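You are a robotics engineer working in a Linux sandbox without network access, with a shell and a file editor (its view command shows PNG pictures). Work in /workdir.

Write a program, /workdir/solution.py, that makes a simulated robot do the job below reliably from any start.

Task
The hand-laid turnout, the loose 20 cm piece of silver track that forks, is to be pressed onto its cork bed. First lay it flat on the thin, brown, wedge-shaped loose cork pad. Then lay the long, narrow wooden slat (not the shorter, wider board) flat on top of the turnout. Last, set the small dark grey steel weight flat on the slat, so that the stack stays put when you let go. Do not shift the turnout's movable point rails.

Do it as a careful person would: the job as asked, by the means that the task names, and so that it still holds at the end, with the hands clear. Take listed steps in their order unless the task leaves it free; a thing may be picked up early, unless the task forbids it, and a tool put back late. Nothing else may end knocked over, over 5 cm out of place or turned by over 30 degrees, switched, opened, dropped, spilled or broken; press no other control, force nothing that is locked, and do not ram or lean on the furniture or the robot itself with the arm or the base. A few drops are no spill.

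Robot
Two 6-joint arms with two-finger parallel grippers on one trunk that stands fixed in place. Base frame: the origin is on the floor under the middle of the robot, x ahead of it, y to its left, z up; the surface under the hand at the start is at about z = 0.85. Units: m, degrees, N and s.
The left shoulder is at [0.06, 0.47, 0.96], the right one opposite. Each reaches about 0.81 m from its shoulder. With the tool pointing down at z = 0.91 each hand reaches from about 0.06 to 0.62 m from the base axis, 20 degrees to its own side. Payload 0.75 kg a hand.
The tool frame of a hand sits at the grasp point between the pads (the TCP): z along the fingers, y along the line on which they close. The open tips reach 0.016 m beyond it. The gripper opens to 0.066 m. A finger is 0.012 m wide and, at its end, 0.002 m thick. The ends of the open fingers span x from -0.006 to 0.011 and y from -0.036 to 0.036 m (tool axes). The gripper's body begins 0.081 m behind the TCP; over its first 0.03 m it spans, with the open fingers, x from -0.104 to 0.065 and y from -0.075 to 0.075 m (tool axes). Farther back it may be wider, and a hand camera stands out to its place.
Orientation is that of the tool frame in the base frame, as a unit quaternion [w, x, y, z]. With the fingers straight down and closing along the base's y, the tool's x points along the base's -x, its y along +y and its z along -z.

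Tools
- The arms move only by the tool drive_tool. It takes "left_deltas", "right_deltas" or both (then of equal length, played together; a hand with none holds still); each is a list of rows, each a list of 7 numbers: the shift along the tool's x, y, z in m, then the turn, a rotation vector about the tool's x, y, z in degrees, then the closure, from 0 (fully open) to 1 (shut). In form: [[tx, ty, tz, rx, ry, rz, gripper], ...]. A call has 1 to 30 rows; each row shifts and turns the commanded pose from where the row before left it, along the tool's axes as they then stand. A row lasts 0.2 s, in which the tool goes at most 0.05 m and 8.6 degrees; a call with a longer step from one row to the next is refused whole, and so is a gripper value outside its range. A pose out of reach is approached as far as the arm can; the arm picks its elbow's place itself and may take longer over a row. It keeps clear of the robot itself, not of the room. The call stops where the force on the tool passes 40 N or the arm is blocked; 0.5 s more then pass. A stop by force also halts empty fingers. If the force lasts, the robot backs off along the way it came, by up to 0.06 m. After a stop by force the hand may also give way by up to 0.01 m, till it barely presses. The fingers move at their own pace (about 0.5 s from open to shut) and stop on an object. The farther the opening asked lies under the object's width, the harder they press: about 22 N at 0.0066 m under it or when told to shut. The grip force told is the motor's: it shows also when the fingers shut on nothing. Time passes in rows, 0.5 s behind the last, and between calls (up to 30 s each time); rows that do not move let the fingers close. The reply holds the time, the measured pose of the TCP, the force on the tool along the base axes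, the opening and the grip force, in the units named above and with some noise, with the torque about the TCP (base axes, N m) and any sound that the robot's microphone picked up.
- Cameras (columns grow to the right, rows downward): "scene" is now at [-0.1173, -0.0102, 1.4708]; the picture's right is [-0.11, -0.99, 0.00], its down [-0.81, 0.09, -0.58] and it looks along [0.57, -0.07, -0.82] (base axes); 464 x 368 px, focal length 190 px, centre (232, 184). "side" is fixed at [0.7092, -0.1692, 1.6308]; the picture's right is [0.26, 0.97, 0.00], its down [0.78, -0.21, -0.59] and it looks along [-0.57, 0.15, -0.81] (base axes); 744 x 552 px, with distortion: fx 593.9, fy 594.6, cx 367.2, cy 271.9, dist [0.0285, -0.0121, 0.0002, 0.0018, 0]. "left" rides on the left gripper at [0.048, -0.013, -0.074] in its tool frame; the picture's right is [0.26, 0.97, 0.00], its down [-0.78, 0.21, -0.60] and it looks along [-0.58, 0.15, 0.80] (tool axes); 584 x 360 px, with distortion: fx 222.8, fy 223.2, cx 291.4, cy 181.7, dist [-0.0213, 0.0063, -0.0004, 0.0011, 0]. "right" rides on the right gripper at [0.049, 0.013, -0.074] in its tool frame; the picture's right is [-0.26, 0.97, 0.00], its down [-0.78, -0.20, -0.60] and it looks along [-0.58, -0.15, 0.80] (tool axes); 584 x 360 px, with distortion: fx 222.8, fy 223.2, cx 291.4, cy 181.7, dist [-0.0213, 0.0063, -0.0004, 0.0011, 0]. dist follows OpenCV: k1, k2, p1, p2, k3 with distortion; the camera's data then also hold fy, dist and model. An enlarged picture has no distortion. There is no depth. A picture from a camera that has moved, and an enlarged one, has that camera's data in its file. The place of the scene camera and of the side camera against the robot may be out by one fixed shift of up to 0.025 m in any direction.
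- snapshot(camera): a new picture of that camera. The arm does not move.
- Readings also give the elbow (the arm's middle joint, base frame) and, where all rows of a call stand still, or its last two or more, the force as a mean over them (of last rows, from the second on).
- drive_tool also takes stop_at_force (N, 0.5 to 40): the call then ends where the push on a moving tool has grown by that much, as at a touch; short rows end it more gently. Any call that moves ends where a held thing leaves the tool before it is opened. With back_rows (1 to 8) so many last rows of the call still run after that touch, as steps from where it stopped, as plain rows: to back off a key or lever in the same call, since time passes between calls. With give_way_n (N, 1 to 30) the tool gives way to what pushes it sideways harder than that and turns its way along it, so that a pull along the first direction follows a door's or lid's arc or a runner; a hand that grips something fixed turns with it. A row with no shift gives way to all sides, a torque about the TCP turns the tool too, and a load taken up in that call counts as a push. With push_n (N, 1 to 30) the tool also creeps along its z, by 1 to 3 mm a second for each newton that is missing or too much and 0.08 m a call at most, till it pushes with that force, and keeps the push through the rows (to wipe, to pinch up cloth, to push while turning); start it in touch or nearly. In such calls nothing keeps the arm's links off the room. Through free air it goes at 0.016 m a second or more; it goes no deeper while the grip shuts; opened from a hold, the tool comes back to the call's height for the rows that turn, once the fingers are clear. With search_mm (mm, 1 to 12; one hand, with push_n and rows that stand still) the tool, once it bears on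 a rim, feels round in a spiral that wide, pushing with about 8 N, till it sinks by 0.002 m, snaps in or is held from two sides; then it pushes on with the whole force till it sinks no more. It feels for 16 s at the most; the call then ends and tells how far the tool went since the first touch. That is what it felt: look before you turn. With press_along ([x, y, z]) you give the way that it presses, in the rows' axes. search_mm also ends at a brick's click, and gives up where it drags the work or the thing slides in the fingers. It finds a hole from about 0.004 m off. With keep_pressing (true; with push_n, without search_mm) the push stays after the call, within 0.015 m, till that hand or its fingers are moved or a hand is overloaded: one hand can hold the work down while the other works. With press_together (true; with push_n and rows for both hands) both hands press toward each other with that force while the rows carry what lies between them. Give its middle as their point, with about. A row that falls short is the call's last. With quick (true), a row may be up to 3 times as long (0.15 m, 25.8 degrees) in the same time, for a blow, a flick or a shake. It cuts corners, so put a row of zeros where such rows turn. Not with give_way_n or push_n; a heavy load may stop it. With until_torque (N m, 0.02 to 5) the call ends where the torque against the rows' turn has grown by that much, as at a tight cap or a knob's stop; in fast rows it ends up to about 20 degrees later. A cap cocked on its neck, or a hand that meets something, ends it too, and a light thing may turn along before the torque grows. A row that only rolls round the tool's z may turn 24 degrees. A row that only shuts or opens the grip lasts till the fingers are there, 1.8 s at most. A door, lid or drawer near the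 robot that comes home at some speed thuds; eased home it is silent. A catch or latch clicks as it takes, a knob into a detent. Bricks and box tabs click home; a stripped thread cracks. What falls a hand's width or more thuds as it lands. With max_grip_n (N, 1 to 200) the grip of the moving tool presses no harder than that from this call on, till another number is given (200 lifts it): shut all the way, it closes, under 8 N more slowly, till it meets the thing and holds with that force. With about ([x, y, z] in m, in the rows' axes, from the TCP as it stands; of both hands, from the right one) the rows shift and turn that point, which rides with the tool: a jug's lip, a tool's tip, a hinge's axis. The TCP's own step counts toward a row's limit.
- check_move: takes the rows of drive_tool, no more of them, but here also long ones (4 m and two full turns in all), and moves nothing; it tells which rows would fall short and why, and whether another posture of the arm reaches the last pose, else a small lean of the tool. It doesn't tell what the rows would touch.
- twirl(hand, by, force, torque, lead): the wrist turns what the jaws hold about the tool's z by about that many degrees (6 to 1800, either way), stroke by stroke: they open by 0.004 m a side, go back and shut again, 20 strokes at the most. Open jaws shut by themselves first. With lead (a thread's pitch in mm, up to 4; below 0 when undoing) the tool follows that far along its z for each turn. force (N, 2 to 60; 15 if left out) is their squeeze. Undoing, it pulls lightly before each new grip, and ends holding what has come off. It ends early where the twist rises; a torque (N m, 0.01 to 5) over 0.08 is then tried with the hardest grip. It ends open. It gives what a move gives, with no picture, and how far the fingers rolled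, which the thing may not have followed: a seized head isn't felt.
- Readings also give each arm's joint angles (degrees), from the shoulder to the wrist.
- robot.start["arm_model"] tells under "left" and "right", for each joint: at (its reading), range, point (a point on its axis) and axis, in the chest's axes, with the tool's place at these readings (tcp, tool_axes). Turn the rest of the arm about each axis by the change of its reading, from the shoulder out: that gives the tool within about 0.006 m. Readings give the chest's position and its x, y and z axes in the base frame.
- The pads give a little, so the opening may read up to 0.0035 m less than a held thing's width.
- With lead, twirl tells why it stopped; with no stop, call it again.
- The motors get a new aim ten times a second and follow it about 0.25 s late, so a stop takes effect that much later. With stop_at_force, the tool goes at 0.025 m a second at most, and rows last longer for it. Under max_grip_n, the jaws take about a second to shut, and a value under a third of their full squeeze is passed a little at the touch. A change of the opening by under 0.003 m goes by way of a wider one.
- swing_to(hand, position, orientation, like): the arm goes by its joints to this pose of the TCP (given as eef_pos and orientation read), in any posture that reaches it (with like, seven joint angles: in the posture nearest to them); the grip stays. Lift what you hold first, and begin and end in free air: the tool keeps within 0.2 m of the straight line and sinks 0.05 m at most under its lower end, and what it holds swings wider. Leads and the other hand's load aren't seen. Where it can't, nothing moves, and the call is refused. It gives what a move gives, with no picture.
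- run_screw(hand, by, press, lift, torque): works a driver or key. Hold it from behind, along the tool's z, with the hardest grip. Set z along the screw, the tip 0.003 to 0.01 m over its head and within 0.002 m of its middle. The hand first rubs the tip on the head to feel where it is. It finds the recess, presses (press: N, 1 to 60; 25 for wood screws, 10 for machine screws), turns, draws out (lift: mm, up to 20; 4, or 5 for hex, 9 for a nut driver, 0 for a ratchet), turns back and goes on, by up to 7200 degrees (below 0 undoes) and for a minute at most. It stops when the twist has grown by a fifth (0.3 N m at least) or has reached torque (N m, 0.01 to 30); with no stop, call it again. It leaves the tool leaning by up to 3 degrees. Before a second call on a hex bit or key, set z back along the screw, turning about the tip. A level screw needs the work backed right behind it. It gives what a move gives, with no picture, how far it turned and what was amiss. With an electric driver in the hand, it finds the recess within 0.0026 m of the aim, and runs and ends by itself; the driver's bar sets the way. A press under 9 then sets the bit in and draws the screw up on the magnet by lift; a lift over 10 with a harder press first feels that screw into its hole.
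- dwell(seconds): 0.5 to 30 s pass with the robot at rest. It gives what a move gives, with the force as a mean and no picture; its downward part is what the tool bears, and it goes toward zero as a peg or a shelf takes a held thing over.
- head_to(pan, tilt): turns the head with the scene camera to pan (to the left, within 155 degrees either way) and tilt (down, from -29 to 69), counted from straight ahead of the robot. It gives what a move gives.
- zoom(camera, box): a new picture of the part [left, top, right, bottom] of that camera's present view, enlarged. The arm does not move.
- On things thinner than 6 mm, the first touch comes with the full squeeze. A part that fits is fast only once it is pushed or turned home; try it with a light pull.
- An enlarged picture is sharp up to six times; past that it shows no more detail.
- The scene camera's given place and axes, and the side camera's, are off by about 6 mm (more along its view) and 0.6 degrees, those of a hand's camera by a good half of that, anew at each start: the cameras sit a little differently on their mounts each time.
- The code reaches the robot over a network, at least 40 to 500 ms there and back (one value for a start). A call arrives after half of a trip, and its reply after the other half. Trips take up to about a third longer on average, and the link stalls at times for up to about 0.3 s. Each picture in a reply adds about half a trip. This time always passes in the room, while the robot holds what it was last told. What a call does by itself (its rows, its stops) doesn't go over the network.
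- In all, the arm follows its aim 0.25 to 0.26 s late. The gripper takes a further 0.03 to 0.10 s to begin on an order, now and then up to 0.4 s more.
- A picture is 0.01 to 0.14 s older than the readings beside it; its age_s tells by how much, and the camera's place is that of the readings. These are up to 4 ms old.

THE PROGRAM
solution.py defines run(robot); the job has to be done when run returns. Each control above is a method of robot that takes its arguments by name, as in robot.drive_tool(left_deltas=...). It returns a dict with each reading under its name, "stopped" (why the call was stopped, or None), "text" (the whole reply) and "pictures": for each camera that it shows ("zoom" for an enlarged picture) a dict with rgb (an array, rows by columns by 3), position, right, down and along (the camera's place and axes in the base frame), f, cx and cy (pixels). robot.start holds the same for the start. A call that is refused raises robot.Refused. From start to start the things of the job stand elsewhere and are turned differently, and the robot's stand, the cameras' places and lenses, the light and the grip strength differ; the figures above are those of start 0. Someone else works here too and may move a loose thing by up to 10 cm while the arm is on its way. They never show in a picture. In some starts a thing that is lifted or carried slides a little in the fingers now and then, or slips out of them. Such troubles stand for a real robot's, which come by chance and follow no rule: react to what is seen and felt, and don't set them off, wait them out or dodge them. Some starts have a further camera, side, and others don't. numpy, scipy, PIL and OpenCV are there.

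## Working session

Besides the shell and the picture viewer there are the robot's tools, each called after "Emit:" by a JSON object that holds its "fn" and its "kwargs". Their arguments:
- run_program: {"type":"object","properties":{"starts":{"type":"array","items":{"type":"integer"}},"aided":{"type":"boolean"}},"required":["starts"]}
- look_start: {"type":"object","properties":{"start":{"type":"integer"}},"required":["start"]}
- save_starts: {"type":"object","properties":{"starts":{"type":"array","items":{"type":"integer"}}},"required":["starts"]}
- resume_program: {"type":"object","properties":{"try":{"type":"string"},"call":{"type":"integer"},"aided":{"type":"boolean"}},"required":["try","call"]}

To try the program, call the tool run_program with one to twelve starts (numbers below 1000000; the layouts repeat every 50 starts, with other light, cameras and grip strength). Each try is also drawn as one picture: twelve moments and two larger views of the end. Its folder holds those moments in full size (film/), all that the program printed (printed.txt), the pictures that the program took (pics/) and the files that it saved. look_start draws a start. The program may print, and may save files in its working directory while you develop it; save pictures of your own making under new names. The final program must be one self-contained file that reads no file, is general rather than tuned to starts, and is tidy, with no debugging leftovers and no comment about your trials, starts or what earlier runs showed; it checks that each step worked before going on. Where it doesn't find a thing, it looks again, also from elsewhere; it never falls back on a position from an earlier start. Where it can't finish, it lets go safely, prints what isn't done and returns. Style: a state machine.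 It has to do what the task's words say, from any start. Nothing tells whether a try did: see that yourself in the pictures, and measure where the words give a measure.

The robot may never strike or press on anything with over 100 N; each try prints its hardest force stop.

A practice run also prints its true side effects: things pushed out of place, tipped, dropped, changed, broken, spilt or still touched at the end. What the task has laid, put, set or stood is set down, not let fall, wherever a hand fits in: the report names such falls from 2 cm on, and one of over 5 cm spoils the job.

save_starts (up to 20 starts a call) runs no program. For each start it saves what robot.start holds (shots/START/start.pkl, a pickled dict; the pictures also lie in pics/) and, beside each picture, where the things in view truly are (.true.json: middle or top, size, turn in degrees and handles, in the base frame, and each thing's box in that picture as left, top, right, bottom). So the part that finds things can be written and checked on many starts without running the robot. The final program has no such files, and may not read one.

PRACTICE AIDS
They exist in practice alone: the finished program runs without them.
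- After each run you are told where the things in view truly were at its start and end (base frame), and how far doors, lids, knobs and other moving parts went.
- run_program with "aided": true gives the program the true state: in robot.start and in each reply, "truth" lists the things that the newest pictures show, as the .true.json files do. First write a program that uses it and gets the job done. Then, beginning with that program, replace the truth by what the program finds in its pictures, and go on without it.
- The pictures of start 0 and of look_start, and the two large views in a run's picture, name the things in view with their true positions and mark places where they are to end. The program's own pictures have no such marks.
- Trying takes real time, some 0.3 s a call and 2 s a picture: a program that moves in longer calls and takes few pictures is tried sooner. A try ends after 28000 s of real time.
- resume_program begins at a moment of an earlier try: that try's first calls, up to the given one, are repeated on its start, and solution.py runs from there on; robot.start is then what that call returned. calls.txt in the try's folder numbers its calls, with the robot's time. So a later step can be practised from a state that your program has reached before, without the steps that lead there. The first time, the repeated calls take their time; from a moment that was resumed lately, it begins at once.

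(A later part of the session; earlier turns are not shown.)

```bash
cd /workdir; ls; wc -l src/*; cat src/c_job.py | head -520
```

```text
__pycache__
base0.py
build.sh
cov
det.pkl
dv.py
ed.py
final_v12.py
final_v13.py
jl.pkl
jl.py
kin0.py
known.pkl
lab.py
mkfinal.py
odd
pic.py
pics
rd.py
runs
shots
sm.py
solution.py
src
src_v1
src_v10
src_v11
src_v12
src_v13
src_v2
src_v3
src_v4
src_v5
src_v6
src_v7
src_v8
src_v9
start0
survey.py
t1.py
t10.py
t11.py
t12.py
t13.py
t14.py
t15.py
t16.py
t17.py
t18.py
t19.py
t2.py
t20.py
t21.py
t22.py
t23.py
t24.py
t25.py
t26.py
t27.py
t28.py
t29.py
t3.py
t30.py
t31.py
t32.py
t33.py
t34.py
t35.py
t36.py
t37.py
t38.py
t39.py
t4.py
t40.py
t41.py
t42.py
t43.py
t44.py
t45.py
t46.py
t47.py
t48.py
t49.py
t5.py
t50.py
t51.py
t52.py
t53.py
t54.py
t55.py
t56.py
t57.py
t58.py
t58b.py
t59.py
t6.py
t60.py
t61.py
t62.py
t63.py
t64.py
t65.py
t66.py
t67.py
t68.py
t69.py
t7.py
t70.py
t71.py
t72.py
t73.py
t74.py
t75.py
t76.py
t77.py
t8.py
t9.py
tr.py
v
vis0.py
  319 src/a_base.py
  196 src/a_shapes.py
  321 src/b_arm.py
  624 src/c_job.py
   26 src/dev.py
   41 src/x_collect.py
   33 src/x_drop.py
   39 src/x_grasp.py
   21 src/x_ident.py
   42 src/x_inject.py
   32 src/x_knock.py
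   36 src/x_odd.py
   68 src/x_pinch.py
   28 src/x_pitch.py
 1826 total


# ---------------------------------------------------------------- the bench as a whole

class Scene:
    """What the head's camera shows: the map of the bench and the places of the things on it."""

    CLUTTER_HEIGHT = 0.032
    # How far a thing may lie from its seat: lengthwise, sideways and turned.
    LEEWAY = {TURNOUT: (0.019, 0.0065, 5), SLAT: (0.014, 0.0045, 4), WEIGHT: (0.014, 0.0045, 12)}

    def __init__(self, robot):
        self.robot, self.places, self.earlier = robot, {}, {}
        robot.head_to(pan=0, tilt=52)
        whole = View(robot.snapshot(camera="scene")["pictures"]["scene"])
        size = np.array(whole.log.shape[1::-1]) * whole.focal[0] / 740
        middles = whole.project([(0.37, 0.215, BENCH_Z), (0.37, -0.205, BENCH_Z)])
        self.boxes = [[int(value) for value in (*(middle - size / 2), *(middle + size / 2))] for middle in middles]
        self.tilt, self.rise = np.eye(3), 0.0
        self.grey_before = None     # the grey parts of the map when the turnout was last seen uncovered
        self.photograph()

    def photograph(self):
        self.pictures = [self.robot.zoom(camera="scene", box=box)["pictures"]["zoom"] for box in self.boxes]
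        self.earlier, self.places = {**self.earlier, **self.places}, {}
        self._draw_map()

    def _draw_map(self):
        views = [View(picture) for picture in self.pictures]
        for view in views:
            view.pose = pose(view.eye + (0, 0, self.rise), self.tilt @ view.pose[:3, :3])
        self.bench = BenchMap(views)

    def calibrate(self, hand_views):
        """Corrects the camera's tilt by pictures of the hands' cameras and its height by the things' sizes."""
        equations = [self.bench.register(view, search=True) for view in hand_views]
        self.tilt = turn(camera_tilt([equation for equation in equations if equation]))
        self._draw_map()
        for _ in range(2):
            scale = np.mean([shape.apparent_size(self.bench) or 1 for shape in (TURNOUT, SLAT)])
            self.rise += (self.bench.eye[2] - BENCH_Z) * (1 / scale - 1)
            note('calibrated', [e is not None for e in equations], turn_vector(self.tilt), round(scale, 4))
            self._draw_map()

    def locate(self, view, least=0.66):
        """Seeks the things that are still missing in a map, from the top of the stack down."""
        for shape in STACK[::-1]:
            if shape not in self.places:
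                self._seek(shape, view, least)
            if shape in self.places:
                view = view.without(shape.body(self.places[shape], 0.001))
        if TURNOUT in self.places and not self.load_on(TURNOUT, self.places[TURNOUT]):
            self.grey_before = grow(self._grey(), 4)

    def _seek(self, shape, view, least):
        earlier = self.earlier.get(shape)
        note(dump=('known', view, shape.name, earlier))
        place = shape.find(view, earlier, min(least, 0.54) if shape is WEIGHT else least)   # it may lie on its side
        if place is not None:
            place = self._rest(shape, place, view.eye)
        if earlier is not None:     # within the stack, edges crowd and hide each other: what the hands knew holds
            covered = bool(self.load_on(shape, earlier))
            if place is None:
                place = earlier if covered else None
            elif (covered or earlier[2, 3] > BENCH_Z) and shape.near(earlier, place, (0.005, 0.0035, 3)):
                place = earlier
        if place is not None:
            self.places[shape] = place

    def _rest(self, shape, place, eye):
        """Slides a place along the line of sight until it rests on the bench or on a thing lower in the stack."""
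        def at_level(level):
            sight = eye - (place @ shape.face)[:3, 3]
            x, y, _ = place[:3, 3] + sight * (level - place[2, 3]) / sight[2]
            return level_pose(x, y, level, yaw_of(place))

        for lower in STACK[:STACK.index(shape)][::-1]:
            if lower in self.earlier:
                lifted = at_level(self.earlier[lower][2, 3] + lower.height)
                if lower.near(self.earlier[lower], lifted, (lower.length / 2, lower.width / 2, np.inf)):
                    return lifted
        return at_level(BENCH_Z)

    def load_on(self, shape, place):
        """The things later in the stack that lie on a thing at this place."""
        return [upper for upper in STACK[STACK.index(shape) + 1:] if upper in self.places
                and overlap(upper.footprint(self.places[upper]), shape.footprint(place))]

    def ground(self, shape, area):
        """The level of the highest top in an area, apart from this thing's own."""
        return max([place[2, 3] + other.height for other, place in self.places.items()
                    if other is not shape and overlap(area, other.footprint(place, 0.001))], default=BENCH_Z)

    def under(self, shape, margin):
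        """The things lower in the stack that a thing, widened by a margin, lies over."""
        area = shape.footprint(self.places[shape], margin)
        return [lower for lower in STACK[:STACK.index(shape)] if overlap(area, lower.footprint(self.places[lower]))]

    def slat_on_top(self):
        """Whether the slat lies level on what is under it, its middle well within that thing's edges."""
        return any(lower.near(self.places[lower], self.places[SLAT], (0.4 * lower.length, 0.3 * lower.width, np.inf))
                   for lower in self.under(SLAT, 0)[-1:])

    def seat(self, shape):
        """Where a thing belongs: centred on the one before it in the stack."""
        return self.places[below(shape)] @ pose((0, 0, below(shape).height))

    def _seated(self, shape):
        """Whether a thing is seen on its seat. One that already bears a load is given more leeway."""
        if shape not in self.places or below(shape) not in self.places:
            return False
        place = self.places[shape]
        leeway = np.array(self.LEEWAY[shape]) * (1.4 if self.load_on(shape, place) else 1)
        return shape.near(self.seat(shape), place, leeway) and not (shape is TURNOUT and self._track_sticks_out())

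    def _grey(self):
        """Where the map is much less yellow than wood, as the track and the weight are."""
        return shrink((blur(self.bench.log, 1.5) - self.bench.colour) @ HUES[:, 1] < -0.1, 1)

    def _track_sticks_out(self):
        """Whether track shows beside the slat where there was none: the covered turnout has been knocked."""
        if self.grey_before is None or WEIGHT not in self.places:
            return False
        around = self.bench.covered_by(TURNOUT.footprint(self.places[TURNOUT], 0.03))
        around &= ~self.bench.covered_by(WEIGHT.body(self.places[WEIGHT], 0.008))
        note('   sticks out', np.count_nonzero(around & self._grey() & ~self.grey_before))
        return np.count_nonzero(around & self._grey() & ~self.grey_before) > 300

    def unseated(self):
        """The things from the first one on that is not seen to lie on its seat."""
        return next((STACK[index:] for index in range(1, len(STACK)) if not self._seated(STACK[index])), ())

    def _clutter(self, size):
        """Where the map shows something other than bare wood or the job's things, at least `size` mm thick."""
        mask = shrink(grow(~self.bench.wood, 4), 4) & self.bench.clear
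        for shape, place in self.places.items():
            mask &= ~self.bench.covered_by(shape.body(place, 0.007))
        return grow(shrink(mask, size // 2), size // 2 - 2)

    def room(self, *ignored):
        """A function that tells how far places (complex) are from the bench's edge and from all other things."""
        bench = self.bench
        taken = self._clutter(8) | ~bench.clear
        for shape, place in self.places.items():
            if shape not in ignored:
                taken |= bench.covered_by(shape.footprint(place, 0.002))
        if TURNOUT not in ignored:
            taken |= bench.covered_by(TURNOUT.footprint(self.seat(TURNOUT)))
        return bench.distance_to(taken)

    def highest_under(self, moved, way):
        """The level of the highest top that a thing passes over on its way through these places."""
        level, clutter = BENCH_Z, self._clutter(22)
        for place in way:
            swept = moved.footprint(raised(place, BENCH_Z - place[2, 3]), 0.012)
            if clutter[self.bench.covered_by(swept)].any():
                return BENCH_Z + self.CLUTTER_HEIGHT
            for shape, other in self.places.items():
                if shape is not moved and overlap(swept, shape.footprint(other)):
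                    level = max(level, other[2, 3] + shape.height)
        return level


# ---------------------------------------------------------------- planning

def flat(place):
    """A place as a position and a heading, both complex."""
    return place[:3, 3] @ (1, 1j, 0), np.exp(1j * np.radians(yaw_of(place)))


class Grip:
    """How a hand takes a thing: at which of its holds, which way round, and leaning by how much."""

    def __init__(self, arm, shape, hold, flip, pitch):
        self.arm, self.shape, self.flip, self.pitch = arm, shape, flip, pitch
        self.frame, self.width = hold
        self.offset = self.frame[0, 3]
        # Held near an end or in leaning fingers, the turnout pivots; held where it tapers, it may turn a little.
        self.drags = shape is TURNOUT and (pitch != 0 or abs(self.offset) > 0.06)
        self.unsteady = self.drags or shape is TURNOUT and self.offset > 0
        self.endwise = self.width == shape.length
        self.keys = [(shape, self.offset), (shape, self.offset, arm, flip, pitch)]

    @classmethod
    def choices(cls, arms, shape):
        return [cls(arm, shape, hold, flip, pitch) for arm in arms for hold in shape.holds
                for flip in (0, 180) for pitch in (0, -8, 8, -16, 16, -24, 24)]

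    def hand(self, place):
        """The hand's pose on the thing: fingertips level with its underside, or higher on the tall weight."""
        height = 0.0043 * abs(np.sin(np.radians(self.pitch))) + (0.004 if self.shape is WEIGHT else 0)
        lean = pose(rotation=turn((0, -self.pitch, 0)))
        return place @ self.frame @ level_pose(0, 0, height, self.flip) @ lean @ FINGERS_DOWN @ pose(-TIP)

    def cost(self, start, goal, gain=0.0):
        """How awkward it is to carry the thing between flat places (also arrays of them); infinite if impossible.

        `gain` is the reach that the hand may add at the goal by leaning.
        """
        pitch, length = np.radians(self.pitch), HAND_LENGTH + TIP[2]
        height = BENCH_Z + 0.025 + length * np.cos(pitch)
        tips = [position + self.offset * heading for position, heading in (start, goal)]
        facing = flat(self.frame)[1] * (-1 if self.flip else 1)
        twists = [np.angle(heading * facing / self.arm.bearing(tip)) for tip, (_, heading) in zip(tips, (start, goal))]
        twist, swing = np.maximum(np.abs(twists[0]), np.abs(twists[1])), twists[1] - twists[0]
        longest, possible = 0, twist < np.radians(155)
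        for share in np.linspace(0, 1, 5):
            tip = tips[0] + share * (tips[1] - tips[0])
            ahead = np.exp(1j * (np.angle(self.arm.bearing(tip)) + twists[0] + share * swing))
            stretch = self.arm.stretch(tip - length * np.sin(pitch) * ahead, height)
            longest, possible = np.maximum(longest, stretch), possible & (stretch < Arm.FULL_STRETCH + share * gain)
        off_centre = (self.offset - self.shape.holds[0][0][0, 3]) / (0.003 if self.shape is TURNOUT else 0.01)
        if self.shape is TURNOUT:
            off_centre = 1.5 + self.offset / 0.04 if self.offset > 0 else max(off_centre, -6)
        cost = ((np.maximum(longest - self.arm.easy_stretch, 0) / 0.013) ** 3 + (self.pitch / 8) ** 2
                + (twist / np.radians(130)) ** 2 + np.abs(swing) / 4 + off_centre ** 2)
        if self.drags:
            cost = (cost + (25 if self.pitch else 0) + np.abs(tips[1] - tips[0]) / 0.004
                    + np.abs(np.angle(goal[1] / start[1], deg=True)))
        return np.where(possible, cost, np.inf)

    def cost_to_seat(self, start, seat):
        if self.unsteady:
            return np.full(np.shape(start[0]), np.inf)
        return self.cost(start, flat(seat), gain=0.03)

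    def _lanes(self, scene):
        """The areas that the closing fingertips sweep, left and right of the thing, and the ground's level in each."""
        lane = np.array([(x, self.width / 2 + y, 0) for x in (-0.005, 0.005) for y in (-0.001, 0.007)])
        lanes = [carry(scene.places[self.shape] @ self.frame, lane * (1, side, 1)) for side in (1, -1)]
        return lanes, [scene.ground(self.shape, lane) for lane in lanes]

    def taking_cost(self, scene, room, failed):
        """The cost of earlier failures and of what is under the fingers; a raised one could catch the point rails."""
        lanes, levels = self._lanes(scene)
        rails = carry(scene.places[TURNOUT], POINT_RAILS)
        catches = any(level > BENCH_Z and overlap(lane, rails) for lane, level in zip(lanes, levels))
        cost = 1.5 * sum(map(failed.count, self.keys))
        if self.shape is SLAT and scene.slat_on_top():
            return cost + 8 * catches
        space = room(np.mean(lanes, 1) @ (1, 1j, 0)).min()
        return cost + (max(0, 0.012 - space) / 0.0036) ** 2 + (sum(levels) - 2 * BENCH_Z) / 0.00005 + 300 * catches

    def hovers(self, scene):
        """Whether the fingertips stop in the air: on the weight, on top of the stack and past the bench's edge."""
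        over_bench = scene.bench.clear[scene.bench.covered_by(np.vstack(self._lanes(scene)[0]))].any()
        return self.shape is WEIGHT or self.shape is SLAT and scene.slat_on_top() or not over_bench

    def footing(self, scene):
        """The thing's place as the fingers have to meet it.
< truncated lines 387-392 >
...lanes(scene)[1]
        if self.shape is SLAT and scene.slat_on_top():
            return raised(place, scene.ground(SLAT, SLAT.footprint(place)) + 0.0012 - place[2, 3])
        if self.shape is WEIGHT:
            return raised(place, max(0, max(left, right) - 0.002 - place[2, 3]))
        step = left - right + 0.001 * np.sign(round(left - right, 4))
        roll = pose(rotation=turn((np.degrees(np.arctan2(step, self.width + 0.008)), 0, 0)))
        return raised(place, min(left, right) + abs(step) / 2 - place[2, 3]) @ self.frame @ roll @ inverse(self.frame)


def free_spots(shape, room):
    """The flat places where a thing can be put down on the bench, and what it costs that some are cramped."""
    xs, ys, yaws = np.meshgrid(np.arange(0.18, 0.5, 0.012), np.arange(-0.25, 0.25, 0.012), np.arange(0, 360, 15))
    positions, headings = (xs + 1j * ys).ravel(), np.exp(1j * np.radians(yaws.ravel()))
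    corners = shape.footprint(np.eye(4)) @ (1, 1j, 0)
    outline = np.linspace(corners, np.roll(corners, -1), 12, endpoint=False).ravel()
    frame, width = shape.holds[0]
    fingers = frame[0, 3] + np.array([1j, -1j]) * (width / 2 + 0.008)
    space = room(positions + headings * np.append(outline, fingers)[:, None]).min(0)
    usable = space > 0.008
    return (positions[usable], headings[usable]), (np.maximum(0.025 - space[usable], 0) / 0.01) ** 2


def cheapest_spot(spots, costs):
    position, heading = spots[0][costs.argmin()], spots[1][costs.argmin()]
    return level_pose(position.real, position.imag, BENCH_Z, np.angle(heading, deg=True))


def plan_transfer(scene, arms, shape, aside, failed):
    """Options (cost, grip, goal, purpose) for the next carry of a thing.

    The goal is the thing's seat if one hand can well bring it there and it is not to go aside,
    else a free spot from where it can be brought there.
    """
    place, room = scene.places[shape], scene.room(shape)
    grips = Grip.choices(arms, shape)
    seats = [scene.seat(shape if not aside else TURNOUT) @ level_pose(0, 0, 0, flip)
             for flip in range(0, 360, shape.period)]
    taking = {grip: grip.taking_cost(scene, room, failed) for grip in grips}
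    options = [(taking[grip] + grip.cost_to_seat(flat(place), seat), grip, seat, "seat")
               for grip in grips for seat in seats if not aside]
    spots, cramped = free_spots(shape, room)
    if len(cramped) and all(cost > 8 for cost, *_ in options):
        onward = np.min([grip.cost_to_seat(spots, seat) for grip in grips for seat in seats], 0)
        detour = 8 + cramped + (np.minimum(onward, 60) if aside else onward)
        detour[np.abs(spots[0] - flat(place)[0]) < 0.02] = np.inf
        for grip in grips:
            costs = taking[grip] + grip.cost(flat(place), spots) + detour
            options.append((costs.min(), grip, cheapest_spot(spots, costs), "spot"))
    return options


def plan_tipping(scene, arms, failed):
    """Options for a weight that lies on its side: it is taken by its ends and rolled past its tipping point."""
    room, ends = scene.room(WEIGHT), (level_pose(0, 0, 0, 90), WEIGHT.length)
    spots, cramped = free_spots(WEIGHT, room)
    options = []
    for arm, flip, pitch in product(arms, (0, 180), (24, -24)):
        grip, rolled = Grip(arm, WEIGHT, ends, flip, pitch), Grip(arm, WEIGHT, ends, flip, -pitch)
        costs = grip.cost(flat(scene.places[WEIGHT]), spots) + rolled.cost(spots, spots) + 5 * cramped
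        on_edge = raised(rolled.hand(cheapest_spot(spots, costs)) @ inverse(grip.hand(np.eye(4))), 0.0055)
        options.append((costs.min() + grip.taking_cost(scene, room, failed), grip, on_edge, "spot"))
    return options


def plan_sliding(scene, arms, failed):
    """Options for a slat that lies too close beside the stack for a finger: it is slid away by its top."""
    place, top = scene.places[SLAT], (level_pose(0, 0, SLAT.height, 90), 0.04)
    goal = place @ pose((0, -0.02 * np.sign(SLAT.offset(place, scene.places[PAD])[1]), 0))
    grips = [Grip(arm, SLAT, top, flip, pitch) for arm, flip, pitch in product(arms, (0, 180), range(-24, 25, 8))]
    return [(40 + grip.cost(flat(place), flat(goal)) + sum(map(failed.count, grip.keys)), grip, goal, "slide")
            for grip in grips]


def plan_way(scene, grip, held, end):
    """The cost of the best way to carry a load to a pose of the hand, and the pose at that way's bend.

    The load is to stay over the bench and, as it may sag or slip, not to pass over other things.
    """
    arm, shape, start = grip.arm, grip.shape, grip.arm.hand
    first, last, swing = flat(start)[0], flat(end)[0], arm.swing(start, end)
    xs, ys, shares = np.meshgrid(*[np.linspace(-0.12, 0.12, 9)] * 2, np.linspace(0, 1, 5))
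    bends, shares = (first + last) / 2 + (xs + 1j * ys).ravel(), shares.ravel()
    hands, turns = [np.vstack([np.linspace(begin, middle, 20), np.linspace(middle, finish, 20)])
                    for begin, middle, finish in ((first, bends, last), (0, shares * swing, swing))]

    def track(point):
        return hands + (point @ (1, 1j, 0) - first) * np.exp(1j * np.radians(turns))

    def length_near(along, distance):
        places = track(carry(start @ held, (along * shape.length, 0, 0)))
        nearness = np.clip(1 - (distance(places[1:]) - shape.width / 2) / 0.015, 0, 1)
        return (np.abs(np.diff(places, axis=0)) * nearness).sum(0)

    cost = np.abs(bends - first) + np.abs(last - bends) + 0.02 * np.abs(shares - 0.5)
    cost += 20 * length_near(0, scene.bench.distance_to(~scene.bench.clear))
    for room in (scene.room(shape), scene.room(shape, *STACK[:STACK.index(shape)])):
        cost += 2 * sum(length_near(along, room) for along in np.linspace(-0.47, 0.47, 6))
    wrist = carry(start, (0, 0, -HAND_LENGTH))
    stretch = arm.stretch(track(wrist), wrist[2])
    cost += 100 * np.maximum(stretch.max(0) - max(arm.easy_stretch + 0.02, stretch[[0, -1]].max()), 0)
    twists = arm.twist(start) + turns - np.angle(arm.bearing(hands) / arm.bearing(first), deg=True)
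    cost += np.maximum(np.abs(twists).max(0) - 160, 0)
    bend, share = bends[cost.argmin()], shares[cost.argmin()]
    note('   way %.2f direct %.2f' % (cost.min(), cost[len(cost) // 2]), np.round(1e3 * (bend - (first + last) / 2)), share)
    return cost.min(), pose((bend.real, bend.imag, start[2, 3]), turn((0, 0, share * swing)) @ start[:3, :3])


# ---------------------------------------------------------------- the job

class Job:
    """A state machine: each state is a method that returns the next one."""

    MAX_TROUBLES, MAX_CARRIES = 16, 28
    CLEARANCE = 0.024                       # under a load, which may sag or slide in the fingers
    HIGHEST_CARRY = BENCH_Z + 0.045
    SHORT_BY = {TURNOUT: 0.0012, SLAT: 0.003, WEIGHT: 0.002}
    LOOKOUTS = ((0.42, 0.22), (0.42, 0.05), (0.3, 0.05), (0.3, 0.22))

    def __init__(self, robot):
        self.robot = robot
        self.arms = [Arm(robot, side) for side in ("left", "right")]
        self.first_views = [(View(robot.start["pictures"][arm.side]), arm.joints) for arm in self.arms]
        self.scene = None
        self.grip = self.goal = None        # of the carry under way
        self.purpose = None                 # of that carry: "seat", "spot", "slide" or "back"
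        self.held = None                    # the thing's pose in the hand's frame
        self.failed = []                    # the keys of the grips that ended in trouble
        self.doubted = {}                   # places at which a hand's camera has missed a thing
        self.weight_tipped = False          # whether the fingers have felt the weight lying on its side
        self.slat_missed = False            # whether they have closed over the slat, which is thus not leaning
        self.troubles = self.carries = 0

    def run(self):
        state = self.prepare
        while state:
            note(state.__name__)
            try:
                state = state()
            except (Trouble, self.robot.Refused, cv2.error, ValueError) as trouble:
                print(f"{state.__name__}: {trouble}")
                note('TROUBLE', trouble)
                self.troubles += 1
                if self.grip:       # a thing may slip from the best hold, so only a failed grasp counts against that
                    self.failed += self.grip.keys if self.held is None else self.grip.keys[1:]
                state = self.recover if self.troubles < self.MAX_TROUBLES + 8 else self.report

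    # ---- states

    def prepare(self):
        """Clears the head's view, maps the bench and ties the arms to that map."""
        for arm in self.arms:
            arm.park()
        self.scene = Scene(self.robot)
        self.scene.calibrate([view for view, _ in self.first_views])
        for arm, (view, joints) in zip(self.arms, self.first_views):
            if self.scene.bench.register(view, search=True):
                arm.learn(view, joints)
        return self.survey

    def survey(self):
        """Finds all things anew, with the hands clear."""
        self.scene.photograph()
        self.scene.locate(self.scene.bench)
        if self.troubles > self.MAX_TROUBLES or self.carries > self.MAX_CARRIES or not self.scene.unseated():
            return self.report
        return self.look_around if self.missing() else self.decide

    def look_around(self):
        """Seeks what the head's camera misses with the hands' cameras."""
        maps = [self.scene.bench]
        for arm in self.arms:
            for x, y in self.LOOKOUTS:
                if self.missing():
                    arm.move(arm.within_reach(arm.upright(x, y, BENCH_Z + 0.16)), step=0.04)
                    maps.append(BenchMap([arm.look(self.scene.bench)]))
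                    self.scene.locate(maps[-1])
            arm.park()
        for least in (0.6, 0.54, 0.48):     # a thing that leans on another shows its outline less well
            for view in maps:
                if self.missing():
                    self.scene.locate(view, least)
        if self.missing():
            raise Trouble("not found: " + ", ".join(self.missing()))
        return self.decide if self.scene.unseated() else self.report

    def decide(self):
        """Plans the next carry: the lowest thing that is not on its seat, or first what is in its way."""
        scene = self.scene
        shape, *later = scene.unseated()
        in_the_way = scene.load_on(shape, scene.places[shape]) + [
            other for other in later if other in scene.places
            and overlap(other.footprint(scene.places[other], 0.008), shape.footprint(scene.seat(shape)))]
        shape = max(in_the_way, key=STACK.index, default=shape)
        # Fingers that take a thing off the stack may drag what is under it, so that has to be seen bare again.
        aside = bool(in_the_way) or bool(scene.under(shape, 0.005))
        if shape is WEIGHT and self.weight_tipped:
            options, self.weight_tipped = plan_tipping(scene, self.arms, self.failed), False
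        else:
            options = plan_transfer(scene, self.arms, shape, aside, self.failed)
        if shape is SLAT and aside and not scene.under(SLAT, -0.008 if self.slat_missed else -0.003):
            options, self.slat_missed = options + plan_sliding(scene, self.arms, self.failed), False
        cost, *plan = min(options, key=lambda option: option[0], default=(np.inf,))
        if np.isinf(cost):
            raise Trouble(f"no hand can bring the {shape.name} to its place")
        note('PLAN', shape.name, plan[0].arm.side, 'offset', round(plan[0].offset, 3), 'flip', plan[0].flip, 'pitch', plan[0].pitch, plan[2], plan[1][:3, 3], round(yaw_of(plan[1])), 'cost %.1f' % cost, 'endwise' * bool(plan[0].endwise))
        self.grip, self.goal, self.purpose = plan
        self.carries += 1
        return self.approach

    def approach(self):
        """Brings the open fingers down over the thing, looking twice whether it is still there."""
        grip, arm, shape = self.grip, self.grip.arm, self.grip.shape
        arm.asked_opening = grip.width + 0.016
        arm.move(arm.within_reach(raised(grip.hand(self.scene.places[shape]), 0.085)), step=0.04)
        self.confirm(shape)
        hand = grip.hand(grip.footing(self.scene))
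        clear = 0.024 if shape is WEIGHT else 0.009
        arm.move(raised(hand, clear + 0.025), raised(hand, clear + 0.005), step=0.012)
        self.confirm(shape)
        arm.settle(grip.hand(grip.footing(self.scene)), clear)
        return self.slide if self.purpose == "slide" else self.grasp

    def slide(self):
        """Presses the fingertips on the slat and draws it clear of the stack."""
        grip, arm = self.grip, self.grip.arm
        hand = grip.hand(self.scene.places[SLAT])
        arm.touch(hand, grip.width + 0.008)
        depth = arm.height_over(hand) - 0.004
        arm.move(raised(hand, depth), raised(grip.hand(self.goal), depth), step=0.003, free=False)
        note('   slid', gap(grip.hand(self.goal), arm.hand)[0] * 1e3)
        return self.let_go

    def grasp(self):
        """Takes the thing by its sides; the thin ones need the fingertips down on what they lie on."""
        grip, arm, shape = self.grip, self.grip.arm, self.grip.shape
        place = grip.footing(self.scene)
        hand = grip.hand(place)
        note('   footing', turn_vector((inverse(self.scene.places[shape]) @ place)[:3, :3]), np.array(grip._lanes(self.scene)[1]) * 1e3 - 850)
        if grip.hovers(self.scene):
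            place = self.scene.places[shape]
            arm.lower(hand)
            arm.rest()
        else:
            arm.touch(hand, grip.width + 0.008)
        if not arm.pinch(grip.width):
            self.weight_tipped = shape is WEIGHT and not grip.endwise and arm.pinch(shape.height)
            self.slat_missed = shape is SLAT
            raise Trouble(f"the {shape.name} is not properly between the fingers")
        note('   grasped', gap(hand, arm.hand)[0] * 1e3, gap(hand, arm.hand)[1])
        along, _, up = carry(inverse(place), arm.hand[:3, 3]) - carry(inverse(place), hand[:3, 3])
        self.held = inverse(hand) @ place @ pose((-along, 0, -up))
        arm.move(raised(arm.hand, 0.008), raised(arm.hand, self.CLEARANCE), step=0.008)
        self.check_load()
        return self.transport

    def transport(self):
        """Carries the thing over its goal. It stops beside a seat first, to see the support."""
        arm, shape = self.grip.arm, self.grip.shape
        if self.purpose == "seat":
            above = raised(self.goal @ inverse(self.held), 0.03)
            sides = [pose(self.goal[:3, :3] @ (0, side, 0) + above[:3, :3] @ (0.025, 0, 0) * (1, 1, 0)) @ above
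                     for side in (0.05, -0.05)]
            self.travel(arm.within_reach(min(sides, key=lambda hand: 2 * abs(arm.bearing(flat(hand)[0]))
                                             + plan_way(self.scene, self.grip, self.held, arm.within_reach(hand))[0])))
```

```bash
cd /workdir; sed -n 520,630p src/c_job.py; cat src/b_arm.py
```

```text
                                             + plan_way(self.scene, self.grip, self.held, arm.within_reach(hand))[0])))
            on_seat = inverse(self.scene.seat(shape)) @ self.goal
            self.confirm(below(shape), self.check_load())
            self.goal = self.scene.seat(shape) @ on_seat
        hand = self.hand_at_goal()
        self.travel(hand)
        arm.move(raised(hand, 0.013), step=0.01)
        self.check_load()
        arm.settle(hand, 0.008)
        return self.set_down

    def set_down(self):
        """Lowers the thing onto its goal. On the stack it stops just short: rubbing would drag what lies there."""
        arm, shape = self.grip.arm, self.grip.shape
        arm.lower(raised(self.hand_at_goal(), self.SHORT_BY[shape] if self.goal[2, 3] > BENCH_Z else 0))
        landed = arm.hand @ self.held
        note('   landed', gap(self.goal, landed)[0] * 1e3, gap(self.goal, landed)[1])
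        self.scene.places[shape] = level_pose(*landed[:2, 3], self.goal[2, 3], yaw_of(landed))
        return self.let_go

    def let_go(self):
        """Opens the fingers a little, draws them straight up and clears the view."""
        arm, self.held = self.grip.arm, None
        arm.set_opening(self.grip.width + 0.012)
        if arm.hand[2, 3] < BENCH_Z + 0.08:
            arm.move(raised(arm.hand, 0.01), raised(arm.hand, 0.03),
                     arm.within_reach(raised(arm.hand, 0.09)), step=0.015)
        arm.park()
        self.grip = None
        return self.survey

    def recover(self):
        """Puts back what the hand still holds, or puts it down on the spot if that has failed too."""
        if self.grip is None:
            for arm in self.arms:
                arm.park()
            return self.survey if self.scene else self.prepare
        if not self.holding() or self.troubles > self.MAX_TROUBLES + 4:
            return self.let_go
        if self.purpose != "back":
            self.goal, self.purpose = self.scene.places[self.grip.shape], "back"
            return self.transport
        here = self.grip.arm.hand @ self.held
        self.goal = level_pose(*here[:2, 3], BENCH_Z, yaw_of(here))
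        return self.set_down

    def report(self):
        left = self.scene.unseated() if self.scene else STACK[1:]
        for shape in left:
            print(f"Not done: the {shape.name} is not seen lying on the {below(shape).name}.")
        if not left:
            print("Done: turnout on the cork pad, slat on the turnout, weight on the slat.")

    # ---- steps and checks that the states share

    def missing(self):
        """The names of the things that the next carry needs and that have not been found."""
        needed = STACK[:len(STACK) - len(self.scene.unseated()) + 1]
        return [shape.name for shape in needed if shape not in self.scene.places]

    def holding(self):
        return self.held is not None and self.grip.arm.opening > self.grip.width - 0.004

    def hand_at_goal(self):
        return self.grip.arm.leaning(self.goal @ inverse(self.held))

    def travel(self, hand):
        """Carries the load over to the hand's pose, just high enough to clear what lies on the way."""
        arm, shape = self.grip.arm, self.grip.shape
        way = [arm.hand, plan_way(self.scene, self.grip, self.held, hand)[1], hand]
        level = self.scene.highest_under(shape, [step @ self.held for step in arm.route(*way[1:], step=0.015)])
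        for index, load in enumerate([step @ self.held for step in way]):
            lift = level + self.CLEARANCE - carry(load, shape.corners)[:, 2].min()
            way[index] = raised(way[index], min(lift, self.HIGHEST_CARRY - load[2, 3]))
        note('   travel', [round(1e3 * ((end @ self.held)[2, 3] - BENCH_Z)) for end in way])
        arm.move(*way, step=0.02)

    def confirm(self, shape, view=None):
        """Makes sure with the hand's camera that a thing still lies where it was, and corrects a small miss."""
        view = view or self.grip.arm.look(self.scene.bench)
        known = self.scene.places[shape]
        place, score, share = shape.fit(view, known)
        _, sideways, turned = shape.offset(known, place)
        note(dump=('confirm', view, shape.name, known))
        note('   confirm', shape.name, shape.offset(known, place) * (1e3, 1e3, 1), 'score %.2f share %.2f' % (score, share))
        if share < 0.1:
            return
        if score < 0.55:
            vouched_for = shape in self.doubted and shape.near(self.doubted[shape], known, (0.002, 0.0015, 1.5))
            if not vouched_for or score < 0.25:
                self.doubted[shape] = known
                raise Trouble(f"the {shape.name} is not where it was")
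        elif abs(sideways) > 0.002 or abs(turned) > 2.5:
            self.scene.places[shape] = known @ level_pose(0, sideways, 0, turned)

    def check_load(self):
        """Makes sure that the thing is still in the fingers; returns the hand's picture without it."""
        arm, shape = self.grip.arm, self.grip.shape
        if not self.holding():
            raise Trouble(f"the {shape.name} has slipped out")
        view = arm.look(self.scene.bench, shape.body(self.held, 0.004))
        note(dump=('load', view, shape.name, arm.hand @ self.held, arm.hand))
        if shape is WEIGHT and not self.grip.endwise:
            self.held = inverse(arm.hand) @ shape.fit_in_fingers(view, arm.hand @ self.held)
        return view.without(shape.body(arm.hand @ self.held, 0.002))


# ---------------------------------------------------------------- arms

class Trouble(Exception):
    """A step did not work out; the job goes on from a fresh look at the bench."""


class Chain:
    """The kinematics of one arm, in its six moving joints (degrees)."""

    JOINTS = [0, 1, 3, 4, 5, 6]

    def __init__(self, model, chest):
        self.rest = np.array(model["at"])[self.JOINTS]
        self.points = carry(chest, model["point"])[self.JOINTS]
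        axes = np.array(model["axis"])[self.JOINTS] @ chest[:3, :3].T
        self.axes = axes / np.linalg.norm(axes, axis=1)[:, None]
        self.tool = chest @ pose(model["tcp"], Rotation.from_matrix(np.array(model["tool_axes"]).T).as_matrix())

    def _links(self, joints):
        links = [np.eye(4)]
        for axis, point, angle in zip(self.axes, self.points, joints - self.rest):
            rotation = turn(axis * angle)
            links.append(links[-1] @ pose(point - rotation @ point, rotation))
        return links

    def forward(self, joints):
        return self._links(joints)[-1] @ self.tool

    def solve(self, target, joints):
        """The joints nearest to the given ones that reach the target, or come as near as they can."""
        joints = np.array(joints, float)
        for _ in range(30):
            links = self._links(joints)
            tool = links[-1] @ self.tool
            shift, spin = gap(tool, target)
            if np.abs(shift).max() < 1e-5 and np.abs(spin).max() < 2e-3:
                break
            axes = np.array([link[:3, :3] @ axis for link, axis in zip(links, self.axes)])
            levers = tool[:3, 3] - [carry(link, point) for link, point in zip(links, self.points)]
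            jacobian = np.vstack([np.cross(axes, levers).T, axes.T])
            error = np.append(np.degrees(shift), spin)
            step = np.linalg.solve(jacobian.T @ jacobian + 1e-6 * np.eye(6), jacobian.T @ error)
            joints += step * min(1, 25 / np.abs(step).max())
            joints[2] = max(joints[2], 19)
        return joints


class Arm:
    """One arm, steered by where its hand truly is on the bench map.

    Each picture of the hand's camera refines the model of the joints' offsets. Friction holds
    each joint back by a lag that depends on the way it turns; the commands lead by that lag.
    """

    MODEL_SPREAD = np.array([2.0] * 6 + [0.001] * 3 + [0.3] * 3 + [0.015, 0.015, 0.003] + [0.3, 0.3, 0.6])
    LAG = np.array([[-0.15, 0.28, -0.03, -0.1, -0.3, -0.15],       # of a joint that turns up
                    [0.15, 2.45, 0.85, 0.1, 0.22, 0.15]])          # of one that turns down
    DEAD_BAND = np.array([0.08, 0.25, 0.15, 0.2, 0.2, 0.3])        # no joint is reversed for less
    # From shoulder to wrist. The straighter the arm, the sooner its friction reads as a force that stops it.
    EASY_STRETCH, SAFE_STRETCH, FULL_STRETCH = 0.555, 0.586, 0.599

    def __init__(self, robot, side):
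        start = robot.start
        self.robot, self.side = robot, side
        self.chain = Chain(start["arm_model"][side],
                           pose(start["chest position"], np.array(start["chest axes"]).T))
        self.shoulder = self.chain.points[1]
        self.lag, self.drift, self.way = self.LAG, np.zeros((2, 6)), np.zeros(6)
        self.asked_opening, self.easy_stretch = FULL_OPENING, self.EASY_STRETCH
        self.sightings = []
        self.model, self.nudge = np.zeros(18), np.eye(4)
        self._read(start)
        self.aim = self.joints.copy()
        view = View(start["pictures"][side])
        view.pose = inverse(self.reading) @ view.pose
        view.fit_fingers(self.opening)
        self.mount = view.pose

    def _read(self, reply):
        w, x, y, z = reply[self.side + "_orientation"]
        self.reading = pose(reply[self.side + "_eef_pos"], Rotation.from_quat([x, y, z, w]).as_matrix())
        self.joints = self.chain.solve(self.reading, np.array(reply[self.side + "_joint angles"])[Chain.JOINTS])
        self.opening = reply[self.side + "_gripper_width"]
        self.grip_force = reply[self.side + "_grasp_force"]
        self.bears = reply[self.side + "_ft_force"][2] > 15     # more than the joints' friction accounts for

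    # ---- where the hand is

    @staticmethod
    def _frames(model):
        """The map's pose against the robot and the camera's against its drawn place."""
        middle = np.array([0.35, 0, BENCH_Z])
        rotation = turn(model[15:18])
        return pose(middle + model[12:15] - rotation @ middle, rotation), pose(model[6:9], turn(model[9:12]))

    def _predict(self, model, joints):
        outer, inner = self._frames(model)
        return outer @ self.chain.forward(joints + model[:6]) @ inner

    @property
    def hand(self):
        return self.nudge @ self._predict(self.model, self.joints)

    def joints_for(self, hand, near):
        outer, inner = self._frames(self.model)
        target = inverse(self.nudge @ outer) @ hand @ inverse(inner)
        return self.chain.solve(target, near + self.model[:6]) - self.model[:6]

    def learn(self, view, joints):
        """Takes in a registered picture of the hand's camera, made at these joints."""
        hand = view.pose @ inverse(self.mount)
        self.sightings = [sighting for sighting in self.sightings[-11:]
                          if np.abs(sighting[0] - joints).max() > 3] + [(joints, hand)]

        def misfit(scaled):
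            gaps = [gap(self._predict(scaled * self.MODEL_SPREAD, at), seen) for at, seen in self.sightings]
            return np.concatenate([scaled] + [np.append(shift / 0.0005, spin / 0.12) for shift, spin in gaps])

        self.model = least_squares(misfit, self.model / self.MODEL_SPREAD, max_nfev=4).x * self.MODEL_SPREAD
        self.nudge = hand @ inverse(self._predict(self.model, joints))

    def look(self, bench, held=None):
        """A picture of the hand's camera with its true pose. `held` are the corners of a load, in the hand's frame."""
        view = View(self.robot.snapshot(camera=self.side)["pictures"][self.side])
        view.hide_fingers()
        for search in (False, True):
            view.pose = self.hand @ self.mount
            backdrop = view if held is None else view.without(carry(self.hand, held))
            if bench.register(backdrop, search):
                note('   look', *[g * k for g, k in zip(gap(self.hand, backdrop.pose @ inverse(self.mount)), (1e3, 1))], search)
                self.learn(backdrop, self.joints)
                break
            note('   registration failed', search)
        view.pose = self.hand @ self.mount
        return view

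    def bearing(self, places):
        """Direction and distance from the shoulder to places on the map, as complex numbers."""
        return places - self._shoulder() @ (1, 1j, 0)

    def _shoulder(self):
        return carry(self.nudge @ self._frames(self.model)[0], self.shoulder)

    def stretch(self, wrists, height):
        """How far from the shoulder the wrist is at these places (complex) and this height."""
        return np.hypot(np.abs(self.bearing(wrists)), height - self._shoulder()[2])

    def within_reach(self, hand):
        """The hand's pose, drawn toward the shoulder as far as it takes to keep the elbow well bent."""
        wrist = carry(hand, (0, 0, -HAND_LENGTH))
        out = self.bearing(wrist @ (1, 1j, 0))
        reach = np.sqrt((self.easy_stretch + 0.023) ** 2 - (wrist[2] - self._shoulder()[2]) ** 2)
        back = out * min(0, reach / abs(out) - 1)
        return pose((back.real, back.imag, 0)) @ hand

    def leaning(self, hand):
        """The hand's pose, leant about the fingertips toward the shoulder if it is out of reach otherwise."""
        tip = pose(carry(hand, TIP))
        axis = -1j * np.exp(1j * np.angle(self.bearing(tip[:3, 3] @ (1, 1j, 0))))
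        for angle in range(13):
            leant = tip @ pose(rotation=turn((angle * axis.real, angle * axis.imag, 0))) @ inverse(tip) @ hand
            wrist = carry(leant, (0, 0, -HAND_LENGTH))
            if self.stretch(wrist @ (1, 1j, 0), wrist[2] + 0.015) < self.SAFE_STRETCH:
                break
        return leant

    # ---- moving

    def _drive(self, aims, **options):
        """Sends one row for each set of commanded joints."""
        rows, last = [], self.chain.forward(self.aim)
        closure = float(np.clip(1 - self.asked_opening / FULL_OPENING, 0, 1))
        for aim in aims:
            goal = self.chain.forward(aim)
            shift, spin = gap(last, goal)
            count = int(max(np.linalg.norm(shift) / 0.048, np.linalg.norm(spin) / 8.4)) + 1
            for step in [between(last, goal, (k + 1) / count) for k in range(count)]:
                delta = inverse(last) @ step
                rows.append([*map(float, delta[:3, 3]), *map(float, turn_vector(delta[:3, :3])), closure])
                last = step
        for first in range(0, len(rows), 30):
            reply = self.robot.drive_tool(**{self.side + "_deltas": rows[first:first + 30]}, **options)
            self._read(reply)
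            if reply["stopped"]:
                self.aim, self.way = self.joints.copy(), np.zeros(6)
                if "force" in reply["stopped"]:
                    self.easy_stretch = max(self.easy_stretch - 0.008, 0.53)
                raise Trouble(f"{self.side} arm: {reply['stopped']}")
        self.aim = aims[-1]

    def _load(self, hand):
        """Each joint's lag against its usual one: the shoulder's grows with the reach."""
        return np.array([1, np.linalg.norm((hand[:3, 3] - self.shoulder)[:2]) / 0.5, 1, 1, 1, 1])

    def _follow(self, hands, free):
        """Leads the hand through the poses, a row each. In free air it also learns the lags."""
        joints, aim, aims, start = self.joints, self.aim, [], self.hand[:3, 3]
        for hand in hands:
            goal = self.joints_for(hand, joints)
            moving = ((goal - joints) * self.way > 0) | (np.abs(goal - joints) > self.DEAD_BAND)
            self.way = np.where(moving, np.sign(goal - joints), self.way)
            lags = self._load(hand) * self.lag + np.exp(-np.linalg.norm(hand[:3, 3] - start) / 0.02) * self.drift
            aim = np.where(moving, goal - np.where(self.way > 0, *lags), aim)
            joints = np.where(moving, goal, joints)
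            aims.append(aim)
        self._drive(aims + aims[-1:])
        if free:
            extra = np.clip(self.joints - self.aim - self._load(self.hand) * self.lag, -0.6, 0.6)
            extra *= [self.way > 0, self.way < 0]
            self.lag, self.drift = self.lag + 0.12 * extra, 0.7 * extra

    def twist(self, hand):
        """How far the hand is turned against the line of the arm; the wrist cannot pass half a turn."""
        return wrap(yaw_of(hand @ FINGERS_DOWN) - np.angle(self.bearing(hand[:3, 3] @ (1, 1j, 0)), deg=True))

    def swing(self, start, goal):
        """The hand's turn about the vertical between two poses, the way round that the wrist allows."""
        twist = self.twist(goal) - self.twist(start)
        return twist + wrap(yaw_of(goal @ FINGERS_DOWN) - yaw_of(start @ FINGERS_DOWN) - twist)

    def route(self, *goals, step=0.025):
        """The hand's poses on straight ways from one goal to the next."""
        hands = [self.hand]
        for goal in goals:
            start = hands[-1]
            swing = self.swing(start, goal)
            unturned = pose(goal[:3, 3], turn((0, 0, -swing)) @ goal[:3, :3])
            shift, lean = gap(start, unturned)
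            count = int(max(np.linalg.norm(shift) / step, np.linalg.norm(lean) / 4, abs(swing) / 7)) + 1
            for share in np.arange(1, count + 1) / count:
                hand = between(start, unturned, share)
                hands.append(pose(hand[:3, 3], turn((0, 0, share * swing)) @ hand[:3, :3]))
        return hands

    def move(self, *goals, step=0.025, free=True):
        self._follow(self.route(*goals, step=step)[1:], free)

    def height_over(self, goal):
        return self.hand[2, 3] - goal[2, 3]

    def settle(self, goal, height):
        """Corrects the hand until it stands over the goal at about this height, or bears on something."""
        for _ in range(6):
            shift, spin = gap(self.hand, goal)
            now = self.height_over(goal)
            note('   settle', shift * 1e3, spin)
            aligned = np.hypot(*shift[:2]) < 0.0013 and np.abs(spin).max() < 0.7
            if self.bears or aligned and -0.003 < now - height < 0.0015:
                return
            self.move(raised(goal, now - 0.0003 if -0.002 < now - height < 0 else height), step=0.003)
        if np.hypot(*gap(self.hand, goal)[0][:2]) > 0.004:
            raise Trouble(f"the {self.side} hand does not get to its goal")

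    def _sink(self, goal, depth):
        """Lowers the hand toward the goal and past it, yielding the height asked for after each small step."""
        height = self.height_over(goal)
        while height > -depth:
            height = min(height, self.height_over(goal)) - np.clip(height / 3, 0.001, 0.004)
            self.move(raised(goal, height), step=0.002, free=height > 0.003)
            note('   down %.1f' % (height * 1e3), gap(goal, self.hand)[0] * 1e3, gap(goal, self.hand)[1])
            yield height

    def lower(self, goal):
        """Lowers the hand until it is at the goal, bears on something, or stalls though asked to go past it."""
        for height in self._sink(goal, 0.003):
            if self.height_over(goal) < 0.0007 or self.bears or height < min(self.height_over(goal) - 0.003, 0):
                return

    def rest(self, share=1.0):
        """Takes a share of the lead out of the joints' commands, so that the hand creeps or presses less."""
        neutral = self.joints - self._load(self.hand) * self.lag.mean(0)
        self._drive([self.aim + share * (neutral - self.aim)])
        self.way = np.zeros(6)

    def touch(self, goal, opening):
        """Lowers the hand until it stalls or the fingertips rub, which shows as force in a short closing stroke."""
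        self.asked_opening = opening + 0.0035
        for height in self._sink(goal, 0.008):
            if self.height_over(goal) > height + 0.008:
                raise Trouble(f"the {self.side} fingers have come down on something")
            if min(height, self.height_over(goal)) < 0.002:
                self.set_opening(opening)
                note('   rub %.1f %.1f' % (self.grip_force, 1e3 * (self.opening - opening)))
                if self.grip_force > 0.9 or height < min(self.height_over(goal) - 0.0036, -0.002):
                    return
                self.asked_opening = opening + 0.0035
        raise Trouble(f"the {self.side} hand finds nothing to land on")

    def upright(self, x, y, z):
        """The hand pointing down, with y counted toward the arm's own side."""
        return pose((x, y if self.side == "left" else -y, z)) @ FINGERS_DOWN

    def park(self):
        """Swings the hand out of the head's view, by its joints."""
        target = self.upright(0.26, 0.37, 1.12)
        x, y, z, w = Rotation.from_matrix(target[:3, :3]).as_quat()
        like = np.insert(self.chain.solve(target, self.chain.rest), 2, 0)
        self._read(self.robot.swing_to(hand=self.side, position=[float(v) for v in target[:3, 3]],
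                                       orientation=[float(v) for v in (w, x, y, z)],
                                       like=[float(v) for v in like]))
        self.aim, self.way = self.chain.solve(target, self.joints), np.zeros(6)

    def set_opening(self, opening, limit=200):
        self.asked_opening = opening
        self._drive([self.aim], max_grip_n=limit)

    def pinch(self, width):
        """Closes slowly, so as not to jolt the thing, and squeezes once it is there. Tells whether it is."""
        for limit in (7, 7, 7, 7, 7, 11, 16):
            self.set_opening(width - 0.005, limit)
            note('   pinch', limit, '%.1f %.1f' % (self.opening * 1e3, self.grip_force))
            if self.opening < width + 0.001:
                break
            if self.grip_force > 3:     # the fingertips stick on the bench
                self.rest(0.12)
        if abs(self.opening - width) < 0.003:
            self.set_opening(0)
            note('   squeeze %.1f %.1f' % (self.opening * 1e3, self.grip_force))
        return abs(self.opening - width) < 0.003
```

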